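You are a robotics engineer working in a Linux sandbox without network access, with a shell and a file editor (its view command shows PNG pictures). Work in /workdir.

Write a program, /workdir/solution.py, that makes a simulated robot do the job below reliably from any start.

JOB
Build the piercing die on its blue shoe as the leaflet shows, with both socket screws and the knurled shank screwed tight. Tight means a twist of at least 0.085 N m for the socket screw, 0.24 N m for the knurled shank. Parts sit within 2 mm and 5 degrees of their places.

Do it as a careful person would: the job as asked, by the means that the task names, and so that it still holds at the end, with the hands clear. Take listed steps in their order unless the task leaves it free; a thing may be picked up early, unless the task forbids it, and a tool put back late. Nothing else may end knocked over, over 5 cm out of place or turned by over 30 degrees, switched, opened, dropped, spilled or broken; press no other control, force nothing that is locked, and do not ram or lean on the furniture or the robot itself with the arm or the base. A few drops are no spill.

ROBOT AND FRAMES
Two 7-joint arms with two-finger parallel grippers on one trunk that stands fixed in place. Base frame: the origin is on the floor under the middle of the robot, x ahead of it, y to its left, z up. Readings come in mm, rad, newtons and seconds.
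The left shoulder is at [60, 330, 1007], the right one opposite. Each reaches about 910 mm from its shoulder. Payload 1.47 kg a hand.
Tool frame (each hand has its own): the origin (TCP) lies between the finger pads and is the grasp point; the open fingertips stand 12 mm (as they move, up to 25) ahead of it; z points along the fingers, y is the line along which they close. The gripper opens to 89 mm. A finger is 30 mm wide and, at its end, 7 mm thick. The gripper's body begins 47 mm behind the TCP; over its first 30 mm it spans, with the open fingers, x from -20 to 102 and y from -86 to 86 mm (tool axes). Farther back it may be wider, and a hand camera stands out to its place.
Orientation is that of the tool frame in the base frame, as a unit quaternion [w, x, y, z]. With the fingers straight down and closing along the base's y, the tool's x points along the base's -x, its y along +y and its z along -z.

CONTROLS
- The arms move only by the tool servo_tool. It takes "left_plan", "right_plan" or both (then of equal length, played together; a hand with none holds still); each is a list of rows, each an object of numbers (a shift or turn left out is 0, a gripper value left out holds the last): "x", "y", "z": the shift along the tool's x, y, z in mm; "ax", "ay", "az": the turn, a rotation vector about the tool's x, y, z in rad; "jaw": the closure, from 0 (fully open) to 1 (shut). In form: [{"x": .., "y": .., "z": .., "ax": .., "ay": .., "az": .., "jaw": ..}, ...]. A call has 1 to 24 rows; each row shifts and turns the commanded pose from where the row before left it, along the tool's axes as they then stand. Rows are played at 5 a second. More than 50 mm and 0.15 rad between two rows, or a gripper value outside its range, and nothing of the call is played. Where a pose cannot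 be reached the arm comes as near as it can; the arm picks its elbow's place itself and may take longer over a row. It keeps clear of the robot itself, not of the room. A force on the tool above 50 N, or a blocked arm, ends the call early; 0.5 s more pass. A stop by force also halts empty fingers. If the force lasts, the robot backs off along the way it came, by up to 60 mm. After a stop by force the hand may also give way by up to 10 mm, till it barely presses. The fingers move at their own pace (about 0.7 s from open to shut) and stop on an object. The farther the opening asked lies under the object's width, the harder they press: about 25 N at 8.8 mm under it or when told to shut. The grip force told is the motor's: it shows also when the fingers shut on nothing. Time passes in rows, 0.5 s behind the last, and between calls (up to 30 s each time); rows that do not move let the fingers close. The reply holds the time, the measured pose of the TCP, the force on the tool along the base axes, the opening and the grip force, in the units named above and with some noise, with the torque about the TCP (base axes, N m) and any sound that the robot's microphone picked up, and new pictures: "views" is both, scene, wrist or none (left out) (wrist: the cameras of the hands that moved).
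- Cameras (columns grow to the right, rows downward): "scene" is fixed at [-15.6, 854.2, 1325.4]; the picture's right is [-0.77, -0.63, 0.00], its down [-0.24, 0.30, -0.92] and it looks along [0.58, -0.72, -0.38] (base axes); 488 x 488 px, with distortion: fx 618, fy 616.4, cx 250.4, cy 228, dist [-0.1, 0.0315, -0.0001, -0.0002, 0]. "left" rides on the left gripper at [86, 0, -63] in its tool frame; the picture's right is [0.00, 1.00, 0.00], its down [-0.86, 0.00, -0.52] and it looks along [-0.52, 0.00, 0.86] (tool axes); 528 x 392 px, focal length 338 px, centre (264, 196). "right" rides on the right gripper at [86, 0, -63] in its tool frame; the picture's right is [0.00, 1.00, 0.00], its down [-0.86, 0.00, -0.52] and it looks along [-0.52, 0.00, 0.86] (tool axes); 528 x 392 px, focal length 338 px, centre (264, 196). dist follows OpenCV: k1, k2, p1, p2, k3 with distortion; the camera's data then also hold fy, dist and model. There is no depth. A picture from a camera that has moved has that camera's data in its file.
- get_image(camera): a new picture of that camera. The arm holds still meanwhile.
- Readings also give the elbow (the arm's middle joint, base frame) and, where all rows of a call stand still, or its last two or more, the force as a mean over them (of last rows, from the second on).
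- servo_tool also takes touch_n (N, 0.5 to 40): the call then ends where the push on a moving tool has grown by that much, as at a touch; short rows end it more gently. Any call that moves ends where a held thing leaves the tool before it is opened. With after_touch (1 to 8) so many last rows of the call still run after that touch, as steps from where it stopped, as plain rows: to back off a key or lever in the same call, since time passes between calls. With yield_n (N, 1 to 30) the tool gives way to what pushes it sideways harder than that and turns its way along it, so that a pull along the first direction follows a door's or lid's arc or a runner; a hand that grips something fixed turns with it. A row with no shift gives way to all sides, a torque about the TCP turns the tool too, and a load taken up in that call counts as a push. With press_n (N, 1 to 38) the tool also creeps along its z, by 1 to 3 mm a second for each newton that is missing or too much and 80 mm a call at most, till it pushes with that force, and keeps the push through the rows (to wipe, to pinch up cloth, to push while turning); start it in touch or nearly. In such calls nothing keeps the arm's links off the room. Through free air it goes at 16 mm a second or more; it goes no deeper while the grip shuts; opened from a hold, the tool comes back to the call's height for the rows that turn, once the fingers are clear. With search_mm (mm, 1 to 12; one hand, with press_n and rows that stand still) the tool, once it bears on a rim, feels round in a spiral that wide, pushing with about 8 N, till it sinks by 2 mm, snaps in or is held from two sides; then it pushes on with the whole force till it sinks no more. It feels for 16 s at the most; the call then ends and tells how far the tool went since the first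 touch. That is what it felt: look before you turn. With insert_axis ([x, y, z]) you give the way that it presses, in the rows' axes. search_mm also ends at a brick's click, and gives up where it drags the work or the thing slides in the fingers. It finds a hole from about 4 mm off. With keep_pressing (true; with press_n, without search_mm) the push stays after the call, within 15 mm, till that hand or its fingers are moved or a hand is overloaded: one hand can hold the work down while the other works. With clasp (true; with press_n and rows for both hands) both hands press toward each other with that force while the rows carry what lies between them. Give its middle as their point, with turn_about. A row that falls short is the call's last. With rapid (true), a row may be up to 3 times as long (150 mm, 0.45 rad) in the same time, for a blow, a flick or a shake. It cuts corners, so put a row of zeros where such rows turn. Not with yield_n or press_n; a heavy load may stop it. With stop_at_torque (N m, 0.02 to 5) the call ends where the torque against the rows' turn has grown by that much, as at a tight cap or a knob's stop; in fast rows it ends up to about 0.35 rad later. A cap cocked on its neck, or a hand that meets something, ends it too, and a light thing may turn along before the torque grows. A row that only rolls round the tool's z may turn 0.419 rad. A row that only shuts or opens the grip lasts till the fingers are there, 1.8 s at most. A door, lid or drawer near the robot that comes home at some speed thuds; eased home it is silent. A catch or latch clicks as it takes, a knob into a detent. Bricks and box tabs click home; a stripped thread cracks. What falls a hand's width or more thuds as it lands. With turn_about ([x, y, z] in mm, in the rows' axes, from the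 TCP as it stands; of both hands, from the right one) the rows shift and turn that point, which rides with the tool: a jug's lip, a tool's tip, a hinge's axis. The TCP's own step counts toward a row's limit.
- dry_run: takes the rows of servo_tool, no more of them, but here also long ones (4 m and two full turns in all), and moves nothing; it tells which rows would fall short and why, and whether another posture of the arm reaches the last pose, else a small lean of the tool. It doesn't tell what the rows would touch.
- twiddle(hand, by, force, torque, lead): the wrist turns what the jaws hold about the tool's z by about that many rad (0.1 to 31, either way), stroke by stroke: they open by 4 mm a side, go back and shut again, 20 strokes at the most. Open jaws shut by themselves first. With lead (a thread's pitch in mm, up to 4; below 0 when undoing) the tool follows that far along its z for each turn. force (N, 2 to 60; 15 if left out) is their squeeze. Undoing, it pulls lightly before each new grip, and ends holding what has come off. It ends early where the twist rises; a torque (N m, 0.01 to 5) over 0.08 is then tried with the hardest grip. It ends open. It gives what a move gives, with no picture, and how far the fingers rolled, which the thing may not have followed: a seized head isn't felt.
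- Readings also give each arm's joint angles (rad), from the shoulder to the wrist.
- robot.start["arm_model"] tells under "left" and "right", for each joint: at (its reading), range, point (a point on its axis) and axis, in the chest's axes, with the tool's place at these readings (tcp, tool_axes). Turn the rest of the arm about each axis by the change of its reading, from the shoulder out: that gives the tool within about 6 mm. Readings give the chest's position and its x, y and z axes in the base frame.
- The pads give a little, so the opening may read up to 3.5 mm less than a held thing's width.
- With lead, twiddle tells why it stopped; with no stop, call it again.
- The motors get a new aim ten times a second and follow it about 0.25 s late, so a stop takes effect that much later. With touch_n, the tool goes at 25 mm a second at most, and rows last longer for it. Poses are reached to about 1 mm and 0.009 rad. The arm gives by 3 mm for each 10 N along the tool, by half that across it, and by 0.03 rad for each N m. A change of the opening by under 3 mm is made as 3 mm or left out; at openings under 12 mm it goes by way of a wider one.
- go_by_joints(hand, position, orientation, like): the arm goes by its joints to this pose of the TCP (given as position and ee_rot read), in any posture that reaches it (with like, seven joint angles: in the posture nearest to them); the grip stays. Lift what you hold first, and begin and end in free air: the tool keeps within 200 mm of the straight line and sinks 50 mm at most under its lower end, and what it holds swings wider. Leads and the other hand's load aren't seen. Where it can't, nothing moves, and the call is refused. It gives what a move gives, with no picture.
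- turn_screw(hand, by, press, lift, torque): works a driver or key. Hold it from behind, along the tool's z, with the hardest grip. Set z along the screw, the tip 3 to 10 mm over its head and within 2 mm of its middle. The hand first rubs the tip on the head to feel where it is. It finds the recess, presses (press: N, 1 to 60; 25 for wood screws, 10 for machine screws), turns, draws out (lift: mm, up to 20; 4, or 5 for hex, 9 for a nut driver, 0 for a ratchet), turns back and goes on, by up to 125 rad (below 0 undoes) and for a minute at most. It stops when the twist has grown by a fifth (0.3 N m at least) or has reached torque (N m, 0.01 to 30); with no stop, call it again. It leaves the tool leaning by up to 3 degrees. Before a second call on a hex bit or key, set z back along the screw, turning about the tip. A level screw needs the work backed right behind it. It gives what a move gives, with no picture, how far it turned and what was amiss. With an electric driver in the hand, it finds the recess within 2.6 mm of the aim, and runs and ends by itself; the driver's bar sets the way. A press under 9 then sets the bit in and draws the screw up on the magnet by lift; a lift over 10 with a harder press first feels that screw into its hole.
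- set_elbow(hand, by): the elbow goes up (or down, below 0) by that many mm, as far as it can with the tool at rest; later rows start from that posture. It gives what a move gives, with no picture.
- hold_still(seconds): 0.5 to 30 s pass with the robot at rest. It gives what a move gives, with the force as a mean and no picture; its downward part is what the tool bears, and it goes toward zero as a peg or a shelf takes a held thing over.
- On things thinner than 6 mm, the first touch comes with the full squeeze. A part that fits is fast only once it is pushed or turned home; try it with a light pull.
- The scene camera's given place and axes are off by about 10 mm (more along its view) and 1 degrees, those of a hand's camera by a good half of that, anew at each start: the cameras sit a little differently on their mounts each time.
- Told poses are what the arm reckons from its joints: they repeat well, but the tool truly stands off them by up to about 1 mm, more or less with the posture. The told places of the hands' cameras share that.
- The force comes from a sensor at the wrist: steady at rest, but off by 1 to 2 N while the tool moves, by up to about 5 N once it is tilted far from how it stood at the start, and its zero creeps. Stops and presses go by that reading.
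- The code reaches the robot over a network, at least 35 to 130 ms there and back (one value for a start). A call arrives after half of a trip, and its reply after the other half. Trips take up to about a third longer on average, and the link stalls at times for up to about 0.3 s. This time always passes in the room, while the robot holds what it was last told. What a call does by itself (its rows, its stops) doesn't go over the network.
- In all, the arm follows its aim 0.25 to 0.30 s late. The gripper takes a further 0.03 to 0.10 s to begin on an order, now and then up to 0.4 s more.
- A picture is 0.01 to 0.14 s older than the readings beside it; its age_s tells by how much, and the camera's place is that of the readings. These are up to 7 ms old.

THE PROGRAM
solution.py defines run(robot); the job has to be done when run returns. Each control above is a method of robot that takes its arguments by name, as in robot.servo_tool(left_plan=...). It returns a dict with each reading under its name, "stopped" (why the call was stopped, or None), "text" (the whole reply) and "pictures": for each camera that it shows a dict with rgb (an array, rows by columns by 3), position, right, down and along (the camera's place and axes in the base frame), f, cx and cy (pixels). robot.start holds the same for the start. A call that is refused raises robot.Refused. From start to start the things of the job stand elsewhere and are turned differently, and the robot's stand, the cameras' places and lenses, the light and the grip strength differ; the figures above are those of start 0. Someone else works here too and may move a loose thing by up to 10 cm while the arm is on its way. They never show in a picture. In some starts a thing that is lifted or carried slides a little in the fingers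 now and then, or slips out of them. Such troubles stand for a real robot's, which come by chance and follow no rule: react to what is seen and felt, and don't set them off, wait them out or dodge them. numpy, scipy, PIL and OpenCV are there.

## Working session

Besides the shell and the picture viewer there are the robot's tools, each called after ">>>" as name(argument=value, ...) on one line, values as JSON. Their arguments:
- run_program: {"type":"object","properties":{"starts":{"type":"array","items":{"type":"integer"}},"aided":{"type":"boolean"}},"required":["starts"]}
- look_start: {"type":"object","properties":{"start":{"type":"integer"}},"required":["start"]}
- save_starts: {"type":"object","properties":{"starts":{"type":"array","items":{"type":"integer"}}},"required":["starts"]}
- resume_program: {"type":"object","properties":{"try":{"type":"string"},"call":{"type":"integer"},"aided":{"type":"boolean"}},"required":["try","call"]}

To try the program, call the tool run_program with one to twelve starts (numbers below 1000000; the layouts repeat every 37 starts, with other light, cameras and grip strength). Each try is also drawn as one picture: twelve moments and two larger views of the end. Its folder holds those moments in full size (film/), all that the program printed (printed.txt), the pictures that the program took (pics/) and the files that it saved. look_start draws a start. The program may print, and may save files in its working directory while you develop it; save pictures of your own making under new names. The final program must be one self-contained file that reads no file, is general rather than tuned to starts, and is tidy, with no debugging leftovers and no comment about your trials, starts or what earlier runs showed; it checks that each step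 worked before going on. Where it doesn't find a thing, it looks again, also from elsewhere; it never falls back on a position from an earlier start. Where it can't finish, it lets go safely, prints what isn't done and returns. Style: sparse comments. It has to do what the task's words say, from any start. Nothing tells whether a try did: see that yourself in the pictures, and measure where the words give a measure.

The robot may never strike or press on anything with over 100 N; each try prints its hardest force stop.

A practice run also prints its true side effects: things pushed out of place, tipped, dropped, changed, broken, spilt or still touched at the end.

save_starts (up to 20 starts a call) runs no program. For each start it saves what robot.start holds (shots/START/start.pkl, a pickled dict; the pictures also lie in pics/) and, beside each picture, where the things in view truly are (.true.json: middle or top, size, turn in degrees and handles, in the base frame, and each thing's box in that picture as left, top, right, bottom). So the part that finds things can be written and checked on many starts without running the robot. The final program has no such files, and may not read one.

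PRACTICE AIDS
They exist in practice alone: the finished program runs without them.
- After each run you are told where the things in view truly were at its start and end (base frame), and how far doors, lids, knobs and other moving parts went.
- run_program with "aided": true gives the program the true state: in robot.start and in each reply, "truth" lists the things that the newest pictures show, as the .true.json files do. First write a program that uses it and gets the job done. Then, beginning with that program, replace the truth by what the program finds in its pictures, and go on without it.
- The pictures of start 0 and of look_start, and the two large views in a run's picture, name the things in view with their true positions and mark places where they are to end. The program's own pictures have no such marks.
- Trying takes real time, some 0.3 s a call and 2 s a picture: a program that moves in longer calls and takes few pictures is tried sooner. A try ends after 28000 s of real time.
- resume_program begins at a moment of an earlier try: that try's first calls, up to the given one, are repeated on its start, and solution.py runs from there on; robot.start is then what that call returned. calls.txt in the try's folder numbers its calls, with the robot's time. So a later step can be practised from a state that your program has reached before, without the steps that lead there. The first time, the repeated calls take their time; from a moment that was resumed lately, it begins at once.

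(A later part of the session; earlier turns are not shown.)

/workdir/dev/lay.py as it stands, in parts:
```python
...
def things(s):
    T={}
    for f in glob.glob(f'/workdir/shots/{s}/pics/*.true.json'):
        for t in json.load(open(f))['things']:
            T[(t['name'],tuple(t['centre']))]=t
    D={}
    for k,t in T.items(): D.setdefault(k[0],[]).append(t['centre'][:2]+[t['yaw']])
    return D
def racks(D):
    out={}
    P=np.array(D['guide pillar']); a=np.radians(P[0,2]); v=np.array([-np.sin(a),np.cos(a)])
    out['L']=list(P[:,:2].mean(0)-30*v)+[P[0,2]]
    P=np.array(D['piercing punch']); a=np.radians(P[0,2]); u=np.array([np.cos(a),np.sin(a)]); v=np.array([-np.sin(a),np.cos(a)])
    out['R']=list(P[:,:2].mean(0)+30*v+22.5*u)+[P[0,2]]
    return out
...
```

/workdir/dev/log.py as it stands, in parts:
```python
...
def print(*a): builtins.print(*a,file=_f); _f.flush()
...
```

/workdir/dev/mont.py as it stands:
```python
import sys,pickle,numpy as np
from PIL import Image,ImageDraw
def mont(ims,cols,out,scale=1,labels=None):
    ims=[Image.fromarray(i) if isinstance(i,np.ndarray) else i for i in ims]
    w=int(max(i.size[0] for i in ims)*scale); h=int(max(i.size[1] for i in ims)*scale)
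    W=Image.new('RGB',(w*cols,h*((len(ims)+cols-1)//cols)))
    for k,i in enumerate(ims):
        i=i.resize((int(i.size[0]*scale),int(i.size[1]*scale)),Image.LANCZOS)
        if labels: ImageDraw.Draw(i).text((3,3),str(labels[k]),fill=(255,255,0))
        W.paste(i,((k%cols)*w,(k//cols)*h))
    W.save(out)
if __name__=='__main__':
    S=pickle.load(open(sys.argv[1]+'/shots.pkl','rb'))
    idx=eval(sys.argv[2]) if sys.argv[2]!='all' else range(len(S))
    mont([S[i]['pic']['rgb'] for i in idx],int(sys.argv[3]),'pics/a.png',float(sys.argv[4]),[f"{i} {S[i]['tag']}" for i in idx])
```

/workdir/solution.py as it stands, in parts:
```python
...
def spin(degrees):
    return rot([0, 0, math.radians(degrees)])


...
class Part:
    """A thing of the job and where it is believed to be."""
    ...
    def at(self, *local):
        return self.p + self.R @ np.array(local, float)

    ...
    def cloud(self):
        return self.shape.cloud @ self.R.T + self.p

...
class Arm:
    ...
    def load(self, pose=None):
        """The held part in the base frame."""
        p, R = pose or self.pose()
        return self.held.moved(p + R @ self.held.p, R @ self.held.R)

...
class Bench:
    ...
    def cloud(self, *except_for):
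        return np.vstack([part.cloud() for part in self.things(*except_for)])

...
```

View /workdir/pics/a.png

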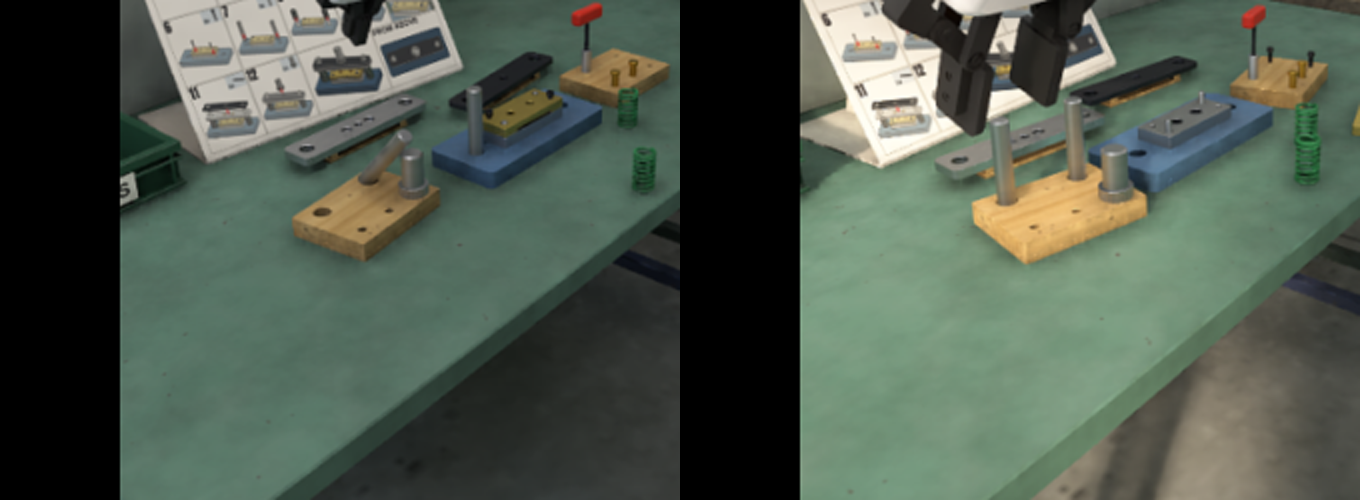

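```bash
cd /workdir/dev && python3 - <<'E'
from core import *
from lay import things, racks
for s in range(37):
    D=things(s); K=racks(D)
    r=Part('rack',[*K['R'][:2],740],spin(K['R'][2])); key=r.at(-30,30,0)
    b=D['backing plate'][0]; B=Part('backing plate',[*b[:2],753],spin(b[2]))
    h=sorted([B.at(s_*85,0,0) for s_ in(-1,1)],key=lambda p:p[1])
    l=Part('rack',[*K['L'][:2],740],spin(K['L'][2]))
    p=D['punch plate'][0]; P=Part('punch plate',[*p[:2],753],spin(p[2]))
    print(s,'B',np.round(b).astype(int),'out',h[0][:2].round().astype(int),'key',key[:2].round().astype(int),'rackR',np.round(K['R']).astype(int),'xmax %d'%r.cloud()[:,0].max(),'| P',np.round(p).astype(int),'rackL',np.round(K['L']).astype(int),'xmax %d ymax %d'%tuple(l.cloud()[:,:2].max(0)))
E
python3 - <<'E'
import json,glob
T={}
for s in range(37):
  for f in glob.glob(f'/workdir/shots/{s}/pics/*.true.json'):
    for t in json.load(open(f))['things']: T.setdefault(t['name'],t)
for k,t in T.items(): print(k,{a:b for a,b in t.items() if a not in('name','box')})
E
cat /workdir/runs/007_start5/solution.py | tail -50
```

```text
0 B [ 829 -161  -83] out [ 839 -245] key [ 749 -249] rackR [ 718 -279  -91] xmax 769 | P [878  71 -90] rackL [727 200 -82] xmax 785 ymax 273
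1 B [ 879 -156  -94] out [ 873 -241] key [ 744 -241] rackR [ 722 -277  -75] xmax 788 | P [842  78 -95] rackL [ 700  160 -102] xmax 763 ymax 236
2 B [ 836 -220  -79] out [ 852 -303] key [ 726 -278] rackR [ 695 -307  -92] xmax 747 | P [874  59 -91] rackL [719 197 -92] xmax 771 ymax 266
3 B [ 858 -197  -92] out [ 855 -282] key [ 728 -285] rackR [ 695 -312  -96] xmax 751 | P [821  77 -93] rackL [697 205 -78] xmax 759 ymax 281
4 B [ 884 -129  -79] out [ 900 -212] key [ 735 -262] rackR [ 721 -302  -64] xmax 795 | P [858 114 -97] rackL [719 219 -96] xmax 775 ymax 291
5 B [ 817 -126  -97] out [ 807 -210] key [ 723 -288] rackR [ 692 -317  -93] xmax 745 | P [871 104 -84] rackL [706 216 -95] xmax 761 ymax 287
6 B [ 822 -173  -99] out [ 809 -257] key [ 741 -275] rackR [ 708 -301  -98] xmax 766 | P [882  83 -85] rackL [ 712  169 -115] xmax 785 ymax 250
7 B [ 861 -209  -83] out [ 871 -293] key [ 752 -230] rackR [ 732 -267  -73] xmax 799 | P [ 849  113 -103] rackL [706 189 -83] xmax 763 ymax 261
8 B [ 817 -202  -82] out [ 829 -286] key [ 728 -240] rackR [ 698 -270  -90] xmax 748 | P [ 866   53 -103] rackL [691 166 -71] xmax 759 ymax 245
9 B [ 844 -174  -98] out [ 832 -258] key [ 736 -285] rackR [ 707 -316  -88] xmax 759 | P [876  94 -99] rackL [697 219 -76] xmax 762 ymax 296
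10 B [ 813 -225  -98] out [ 801 -309] key [ 714 -233] rackR [ 680 -258  -99] xmax 739 | P [829 134 -94] rackL [ 699  225 -107] xmax 766 ymax 304
11 B [ 820 -224  -88] out [ 823 -309] key [ 746 -244] rackR [ 715 -273  -92] xmax 767 | P [850  95 -94] rackL [712 201 -68] xmax 783 ymax 282
12 B [ 816 -213  -83] out [ 826 -297] key [ 713 -274] rackR [ 683 -304  -90] xmax 733 | P [863  60 -89] rackL [706 183 -69] xmax 776 ymax 263
13 B [ 800 -166  -89] out [ 801 -251] key [ 709 -252] rackR [ 683 -286  -82] xmax 742 | P [862  63 -98] rackL [707 180 -75] xmax 772 ymax 257
14 B [ 846 -163  -97] out [ 836 -247] key [ 716 -256] rackR [ 708 -298  -55] xmax 788 | P [871  69 -79] rackL [694 176 -90] xmax 744 ymax 243
15 B [ 870 -193 -101] out [ 854 -276] key [ 715 -253] rackR [ 690 -287  -81] xmax 750 | P [839 113 -89] rackL [690 218 -99] xmax 750 ymax 292
16 B [ 828 -206  -81] out [ 841 -290] key [ 716 -291] rackR [ 687 -322  -87] xmax 740 | P [853  73 -82] rackL [718 211 -88] xmax 770 ymax 280
17 B [ 853 -161  -61] out [ 894 -235] key [ 730 -254] rackR [ 697 -279  -98] xmax 755 | P [ 872   82 -100] rackL [ 700  192 -101] xmax 762 ymax 268
18 B [ 855 -199  -97] out [ 845 -283] key [ 770 -261] rackR [ 737 -287  -97] xmax 794 | P [868  57 -91] rackL [694 153 -91] xmax 744 ymax 220
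19 B [ 840 -170  -97] out [ 830 -254] key [ 707 -260] rackR [ 679 -291  -87] xmax 732 | P [ 855   69 -100] rackL [687 218 -83] xmax 744 ymax 290
20 B [ 862 -207 -101] out [ 846 -290] key [ 735 -231] rackR [ 724 -272  -59] xmax 801 | P [832  48 -96] rackL [728 192 -91] xmax 778 ymax 259
21 B [ 821 -174  -89] out [ 822 -259] key [ 730 -279] rackR [ 705 -314  -81] xmax 764 | P [854  70 -63] rackL [696 162 -76] xmax 761 ymax 239
22 B [ 850 -210  -92] out [ 847 -295] key [ 770 -283] rackR [ 739 -312  -93] xmax 792 | P [839 123 -99] rackL [690 177 -93] xmax 743 ymax 246
23 B [ 865 -179  -93] out [ 861 -264] key [ 740 -260] rackR [ 702 -278 -110] xmax 772 | P [ 840  116 -103] rackL [ 700  187 -107] xmax 767 ymax 266
24 B [ 859 -181 -106] out [ 836 -263] key [ 717 -229] rackR [ 695 -265  -75] xmax 761 | P [870  53 -99] rackL [683 165 -91] xmax 733 ymax 232
25 B [ 872 -133  -91] out [ 871 -218] key [ 751 -228] rackR [ 736 -268  -65] xmax 810 | P [830 100 -93] rackL [707 179 -85] xmax 762 ymax 250
26 B [ 829 -147  -79] out [ 845 -230] key [ 743 -237] rackR [ 714 -267  -89] xmax 765 | P [853  89 -89] rackL [ 710  176 -116] xmax 784 ymax 258
27 B [ 853 -169  -69] out [ 883 -248] key [ 740 -242] rackR [ 714 -276  -83] xmax 771 | P [877 102 -87] rackL [702 180 -65] xmax 775 ymax 262
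28 B [ 833 -189 -104] out [ 812 -271] key [ 725 -278] rackR [ 693 -306  -95] xmax 748 | P [852  86 -87] rackL [720 191 -75] xmax 785 ymax 268
29 B [ 867 -183 -105] out [ 845 -265] key [ 769 -243] rackR [ 743 -276  -83] xmax 800 | P [855  73 -68] rackL [716 169 -99] xmax 775 ymax 243
30 B [ 851 -204 -105] out [ 829 -286] key [ 729 -274] rackR [ 700 -305  -88] xmax 752 | P [ 859   88 -110] rackL [731 202 -93] xmax 784 ymax 271
31 B [ 824 -220 -103] out [ 805 -303] key [ 724 -227] rackR [ 692 -256  -93] xmax 745 | P [ 864   95 -105] rackL [694 185 -79] xmax 756 ymax 261
32 B [ 859 -191  -76] out [ 880 -273] key [ 750 -230] rackR [ 721 -260  -89] xmax 772 | P [849  77 -77] rackL [685 207 -86] xmax 739 ymax 277
33 B [ 837 -154  -70] out [ 866 -234] key [ 725 -259] rackR [ 690 -283 -101] xmax 751 | P [ 849   81 -101] rackL [711 225 -73] xmax 778 ymax 304
34 B [ 850 -179  -77] out [ 869 -262] key [ 735 -262] rackR [ 705 -292  -91] xmax 755 | P [852  98 -82] rackL [699 188 -70] xmax 768 ymax 268
35 B [ 849 -211  -87] out [ 853 -296] key [ 752 -271] rackR [ 731 -308  -74] xmax 797 | P [ 827   76 -104] rackL [697 222 -97] xmax 755 ymax 294
36 B [ 831 -174  -87] out [ 835 -259] key [ 720 -272] rackR [ 687 -298  -97] xmax 744 | P [840 122 -89] rackL [ 712  201 -103] xmax 775 ymax 277
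die block {'centre': [599.0, 185.0, 747.0], 'size': [116.0, 48.0, 15.0], 'yaw': -87.0, 'tilt': 0, 'foot_top_z': [740.0, 755.0]}
stripper bridge {'centre': [587.0, -290.0, 746.0], 'size': [116.0, 48.0, 12.0], 'yaw': -79.0, 'tilt': 0, 'foot_top_z': [740.0, 752.0]}
punch plate {'centre': [878.0, 71.0, 758.0], 'size': [210.0, 46.0, 10.0], 'yaw': -90.0, 'tilt': 0, 'foot_top_z': [753.0, 763.0]}
backing plate {'centre': [829.0, -161.0, 757.0], 'size': [210.0, 46.0, 8.0], 'yaw': -83.0, 'tilt': 0, 'foot_top_z': [753.0, 761.0]}
guide pillar {'centre': [751.0, 244.0, 796.0], 'size': [18.0, 18.0, 100.0], 'yaw': -82.0, 'tilt': 0, 'foot_top_z': [746.0, 846.0]}
die spring {'centre': [524.0, -46.0, 765.0], 'size': [26.0, 26.0, 50.0], 'yaw': -101.0, 'tilt': 0, 'foot_top_z': [740.0, 790.0]}
steel dowel {'centre': [691.0, 241.0, 768.0], 'size': [8.0, 8.0, 45.0], 'yaw': -82.0, 'tilt': 0, 'foot_top_z': [746.0, 791.0]}
die bush {'centre': [693.0, 96.0, 747.0], 'size': [16.0, 16.0, 15.0], 'yaw': -115.0, 'tilt': 0, 'foot_top_z': [740.0, 755.0]}
piercing punch {'centre': [689.0, -233.0, 765.0], 'size': [14.0, 14.0, 38.0], 'yaw': -91.0, 'tilt': 0, 'foot_top_z': [746.0, 784.0]}
socket screw {'centre': [688.0, -323.0, 765.0], 'size': [10.0, 10.0, 38.0], 'yaw': -91.0, 'tilt': 0, 'foot_top_z': [746.0, 784.0]}
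knurled shank {'centre': [678.0, 111.0, 780.0], 'size': [33.0, 33.0, 64.0], 'yaw': -76.0, 'tilt': 0, 'foot_top_z': [747.0, 812.0]}
    print(B)
    a.joints('left',[460,330,1020],ori(0,0),like)
    a.joints('right',[560,-260,1020],ori(0,20),like)
    u=np.array([math.cos(math.radians(yaw)),math.sin(math.radians(yaw)),0]); v=np.array([-u[1],u[0],0]); Z=np.array([0,0,1.])
    h='right'
    def look(tag):
        r=a.shot(h,tag); print(tag,[(t['name'],t['centre'],t['yaw'],t['tilt']) for t in r.get('truth',[]) if 'plate' in t['name']])
    def grasp(roll,tilt,skew=0,zt=750):
        Rm=Rz(math.radians(skew))@rv(-v*0+u*0)@rv(np.array([0,-1.,0])*0)@rv(u*math.radians(roll))@ori(yaw+180,tilt)
        low=Rm@[-15,0,21.]
        p=np.array([c[0],c[1],zt-low[2]]); p[:2]-=(Rm@[-5,0,13.])[:2]
        print('slack',slack(h,p,Rm),Rm[:,2])
        a.go(h,p+[-60,0,130],Rm,jaw=0.25)
        a.go(h,p+[0,0,40],Rm)
        a.go(h,p,Rm,touch_n=6,pad=1,views='both',tag='down')
        a.play(h,[{'jaw':1.0},{},{},{}],views='both',tag='shut')
        a.last=robot.hold_still(seconds=1); print(a.last[h+'_ft_force'],a.last[h+'_torque'])
        a.go(h,p+[0,0,40],Rm,step=10,pad=2,views='both',tag='up')
        print([(t['name'],t['centre'],t['yaw'],t['tilt']) for t in a.last.get('truth',[]) if 'plate' in t['name']])
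        a.last=robot.hold_still(seconds=2); print(a.last[h+'_ft_force'],a.last[h+'_torque'],a.last[h+'_width'])
        a.go(h,p+[-100,0,140],Rm,pad=2,views='both',tag='carry')
        a.go(h,[600,-100,950],Rm,pad=2,views='both',tag='carry')
        a.last=robot.hold_still(seconds=10); print(a.last[h+'_ft_force'],a.last[h+'_torque'],a.last[h+'_width'])
        look('held'); a.shot('scene')
    def hook(pt,head,tilt,jaw,d,tipz=755):
        Rm=ori(head,tilt); tip=25-13*(1-jaw)**2.6
        p=np.array([pt[0],pt[1],tipz])-Rm@[-15,0,tip]
        print('slack',slack(h,p,Rm))
        a.go(h,p+[-60,0,130],Rm,jaw=jaw)
        a.go(h,p+[0,0,20],Rm,pad=1,views='both',tag='above')
        a.go(h,p,Rm,touch_n=4,pad=1,views='both',tag='down')
        p=a.cmd[h][0]
        for k in range(1,7):
            a.go(h,p+np.array(d)*k/6,Rm,step=4,**({'views':'both','tag':'drag'} if k%3==0 else {}))
        a.go(h,p+d+[-10,0,120],Rm,jaw=0)
        a.go(h,[780,-200,930],ori(0,36),pad=1)
        look('after')
    key=(int(c[0]),int(c[1]))
    if key==(800,-166):
        for hd,jaw in((-51,0),(39,0),(-51,1),(-51,0.4)):
            a.go('left',[360,390,1000],ori(hd,0),jaw=jaw,pad=5); a.shot('scene','profile')
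        grasp(0,0) if 0 else grasp(10,10)
    elif key==(817,-126): grasp(15,25)
    elif key==(828,-206): grasp(18,0)
    elif key==(822,-173): grasp(0,35,skew=-35)
    elif key==(840,-170): hook(c-85*u,15,45,1.0,np.array([-50,0,0.]))
    elif key==(850,-179): hook(c+30*v,yaw+90,45,0.0,-55*v)
    elif key==(853,-169): hook(c+30*v,yaw+90,45,0.0,-55*v)
    elif key==(833,-189): hook(c-85*u,15,45,1.0,-u*1+np.array([-20,40,0.]))
    a.save()
```

```bash
cd /workdir && ls runs/007_start19/pics runs/007_start28/pics runs/007_start34/pics | head -80; cat runs/007_start19/printed.txt | cut -c1-250 | tail -20
```

```text
runs/007_start19/pics:
000_left.json
000_left.png
000_right.json
000_right.png
000_scene.json
000_scene.png
005_right.json
005_right.png
005_scene.json
005_scene.png
006_right.json
006_right.png
006_scene.json
006_scene.png
009_right.json
009_right.png
009_scene.json
009_scene.png
012_right.json
012_right.png
012_scene.json
012_scene.png
015_right.json
015_right.png

runs/007_start28/pics:
000_left.json
000_left.png
000_right.json
000_right.png
000_scene.json
000_scene.png
005_right.json
005_right.png
005_scene.json
005_scene.png
006_right.json
006_right.png
006_scene.json
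006_scene.png
009_right.json
009_right.png
009_scene.json
009_scene.png
012_right.json
012_right.png
012_scene.json
012_scene.png
015_right.json
015_right.png

runs/007_start34/pics:
000_left.json
000_left.png
000_right.json
000_right.png
000_scene.json
000_scene.png
005_right.json
005_right.png
005_scene.json
005_scene.png
006_right.json
006_right.png
006_scene.json
006_scene.png
009_right.json
009_right.png
009_scene.json
009_scene.png
012_right.json
012_right.png
012_scene.json
012_scene.png
015_right.json
015_right.png
```

```bash
cd /workdir && python3 - <<'E'
import cv2,numpy as np
ims=[]
for s in (19,28,34):
    for n in ('015_right',):
        a=cv2.imread(f'runs/007_start{s}/pics/{n}.png'); ims.append((255*(a/255)**0.7).astype('u1'))
a=cv2.imread('start0/pics/000_scene.png') 
a=cv2.imread('shots/5/pics/000_scene.png'); ims.append(cv2.resize(a[100:394,0:396],(528,392)))
cv2.imwrite('pics/a.png',np.vstack([np.hstack(ims[:2]),np.hstack(ims[2:])]))
E
```

```text
(no output)
```

View /workdir/pics/a.png

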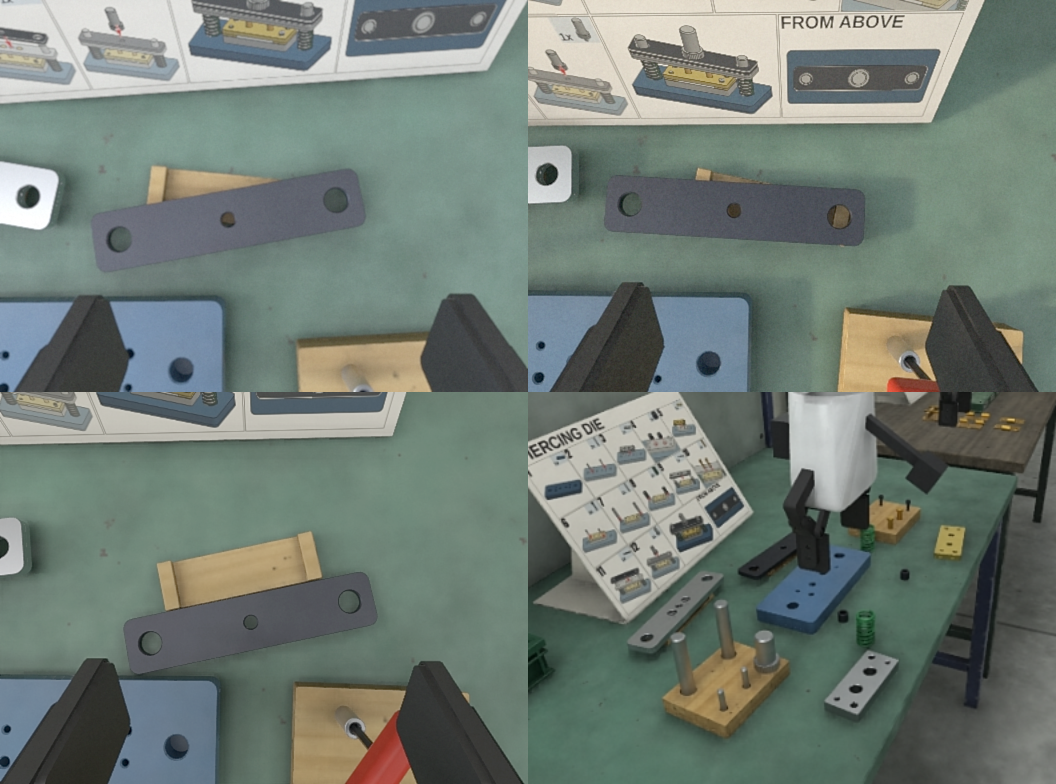

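```bash
cd /workdir/dev && python3 - <<'E'
import pickle,numpy as np
s=pickle.load(open('/workdir/shots/0/start.pkl','rb'))
for j in s['arm_model']['right']['joints'] if 'joints' in s['arm_model']['right'] else s['arm_model']['right']: print(j)
print({k:v for k,v in s['arm_model']['right'].items() if k!='joints'} if isinstance(s['arm_model']['right'],dict) else '')
E
for s in 0 1 2 3; do head -1 ../runs/009_start$s/log.txt | cut -c1-110; done; grep -h "joints allow" -B12 ../runs/009_start3/log.txt | head -0; grep -l "dry_run" ../runs/*/calls.txt; grep -h -A6 -i "fall short\|out of reach" ../runs/00[345]*/printed.txt | cut -c1-300 | head -20
```

```text
at
range
point
axis
slides
tcp
tool_axes
{'at': [0.96028, -0.18884, -0.44838, 2.02214, -0.08465, 1.29067, -2.59967], 'range': [[-3.05433, 3.05433], [-2.02458, 2.05949], [-3.05433, 3.05433], [-0.05236, 3.15905], [-3.05433, 3.05433], [-1.65806, 3.10669], [-3.05433, 3.05433]], 'point': [[60.0, -330.0, 0.0], [60.0, -330.0, 0.0], [28.5, -375.0, 287.8], [73.8, -350.0, 296.7], [377.4, -174.7, 276.3], [377.4, -174.7, 276.3], [442.5, -135.5, 179.3]], 'axis': [[0.0, 0.0, 1.0], [-0.8194, 0.5733, 0.0], [-0.1076, -0.1537, 0.9822], [-0.4942, 0.8655, 0.0814], [0.8232, 0.496, -0.2762], [-0.5161, 0.8565, 0.0001], [0.0002, 0.0002, -1.0]], 'slides': [False, False, False, False, False, False, False], 'tcp': [442.5, -135.5, 29.5], 'tool_axes': [[-1.0, -0.0003, -0.0002], [-0.0003, 1.0, 0.0002], [0.0002, 0.0002, -1.0]]}
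  18    53 survey [('shoe', [709.9, -49.8, 739.2], -90.0, 0.0), ('rack', [718.1, -277.8, 739.2], -90.6, 0.96),
  18    51 survey [('shoe', [709.4, -48.7, 739.3], -89.8, 0.0), ('rack', [722.1, -277.6, 739.3], -75.3, 0.89),
  18    51 survey [('shoe', [709.5, -50.1, 739.1], -90.1, 0.0), ('rack', [693.0, -307.6, 739.1], -92.1, 0.79),
  18    52 survey [('shoe', [710.0, -49.3, 739.3], -89.9, 0.0), ('rack', [694.7, -311.6, 739.3], -96.2, 0.88),
play left [499.5, 249.5, 998.8] [0.002, 0.515, 0.857, 0.0] 88.8 0.1 None 28.6 [0.1, -0.3, 0.3] [0.04, 0.03, 0.01] ['left hand out of reach, approached as far as the arm can: row 3 (row 3: joint 7 at its end (1 is at the shoulder); short by 0.0 mm and 0.105 rad)', "left joints allow a turn about the 
play right [449.4, -349.2, 1000.3] [-0.001, 1.0, -0.004, -0.003] 88.8 0.0 None 30.8 [0.0, -0.1, 0.1] [0.02, 0.0, 0.0] ["right joints allow a turn about the tool's z of: [3.142, -3.142]"]
go left [700 100 950] err [-200.5  149.5   48.9] [-0.5131  0.4386  2.3411] None 31.7 [0.2, -0.2, 0.1] [2.445, -1.778, -0.74, 1.915, -1.499, 2.417, -3.063] ['left hand out of reach, approached as far as the arm can: row 1 (row 1: joint 7 at its end (1 is at the shoulder); short by 14.0 mm and 0.14 ra
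go left [830 100 850] err [-330.5  149.4  148.9] [-0.849   0.7047  2.1875] None 32.7 [0.3, -0.3, 0.3] [2.445, -1.778, -0.74, 1.915, -1.499, 2.417, -3.063] ['left hand out of reach, approached as far as the arm can: row 1 (row 1: joint 7 at its end (1 is at the shoulder); short by 22.0 mm and 0.14 ra
go left [850 100 800] err [-350.5  149.4  198.9] [-0.8816  0.732   2.1722] None 33.7 [0.5, -0.3, 0.0] [2.445, -1.778, -0.74, 1.915, -1.499, 2.417, -3.063] ['left hand out of reach, approached as far as the arm can: row 1 (row 1: joint 7 at its end (1 is at the shoulder); short by 24.0 mm and 0.14 ra
go left [830 100 900] err [-330.5  149.5   98.9] [-0.849   0.7047  2.1875] None 34.7 [0.2, -0.4, 0.1] [2.445, -1.778, -0.74, 1.915, -1.499, 2.417, -3.063] ['left hand out of reach, approached as far as the arm can: row 1 (row 1: joint 7 at its end (1 is at the shoulder); short by 21.0 mm and 0.14 ra
go left [700   0 880] err [-200.5  249.5  118.9] [-0.5031  0.4695  2.4246] None 35.6 [0.2, -0.4, 0.2] [2.445, -1.778, -0.74, 1.915, -1.499, 2.417, -3.063] ['left hand out of reach, approached as far as the arm can: row 1 (row 1: joint 7 at its end (1 is at the shoulder); short by 18.0 mm and 0.14 ra
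go left [720 -30 810] err [-220.5  279.4  188.9] [-0.5031  0.4695  2.4246] None 36.6 [0.4, -0.4, 0.0] [2.445, -1.778, -0.74, 1.915, -1.499, 2.417, -3.063] ['left hand out of reach, approached as far as the arm can: row 1 (row 1: joint 7 at its end (1 is at the shoulder); short by 21.0 mm and 0.14 ra
play left [499.5, 249.5, 998.9] [0.002, 0.514, 0.858, 0.001] 88.8 0.0 None 38.0 [0.3, -0.4, 0.1] [0.05, 0.05, 0.01] ["left joints allow a turn about the tool's z of: [0.0, -6.283]"]
play left [499.5, 249.4, 998.9] [0.002, 0.514, 0.858, 0.001] 88.8 0.0 None 39.2 [0.3, -0.4, 0.1] [0.06, 0.06, 0.0] ["left joints allow a turn about the tool's z of: [0.0, -6.283]"]
play left [499.5, 249.4, 998.9] [0.002, 0.514, 0.858, 0.001] 88.8 0.2 None 40.4 [0.2, -0.3, 0.1] [0.03, 0.05, 0.0] ["left joints allow a turn about the tool's z of: [0.0, -6.283]"]
play left [499.4, 249.4, 998.9] [0.002, 0.514, 0.858, 0.001] 88.8 0.0 None 41.4 [0.3, -0.3, 0.0] [0.04, 0.04, 0.0] ["left joints allow a turn about the tool's z of: [0.0, -6.109]"]
play left [499.5, 249.5, 998.9] [0.002, 0.514, 0.858, 0.001] 88.8 0.1 None 42.3 [0.4, -0.2, 0.2] [0.03, 0.06, 0.0] ["left joints allow a turn about the tool's z of: [0.0, -6.109]"]
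play left [500.4, 250.2, 998.6] [0.002, 0.514, 0.858, 0.001] 88.8 0.0 None 43.2 [0.4, 0.0, -0.2] [0.0, 0.06, 0.0] ["left joints allow a turn about the tool's z of: [0.0, -6.109]"]
```

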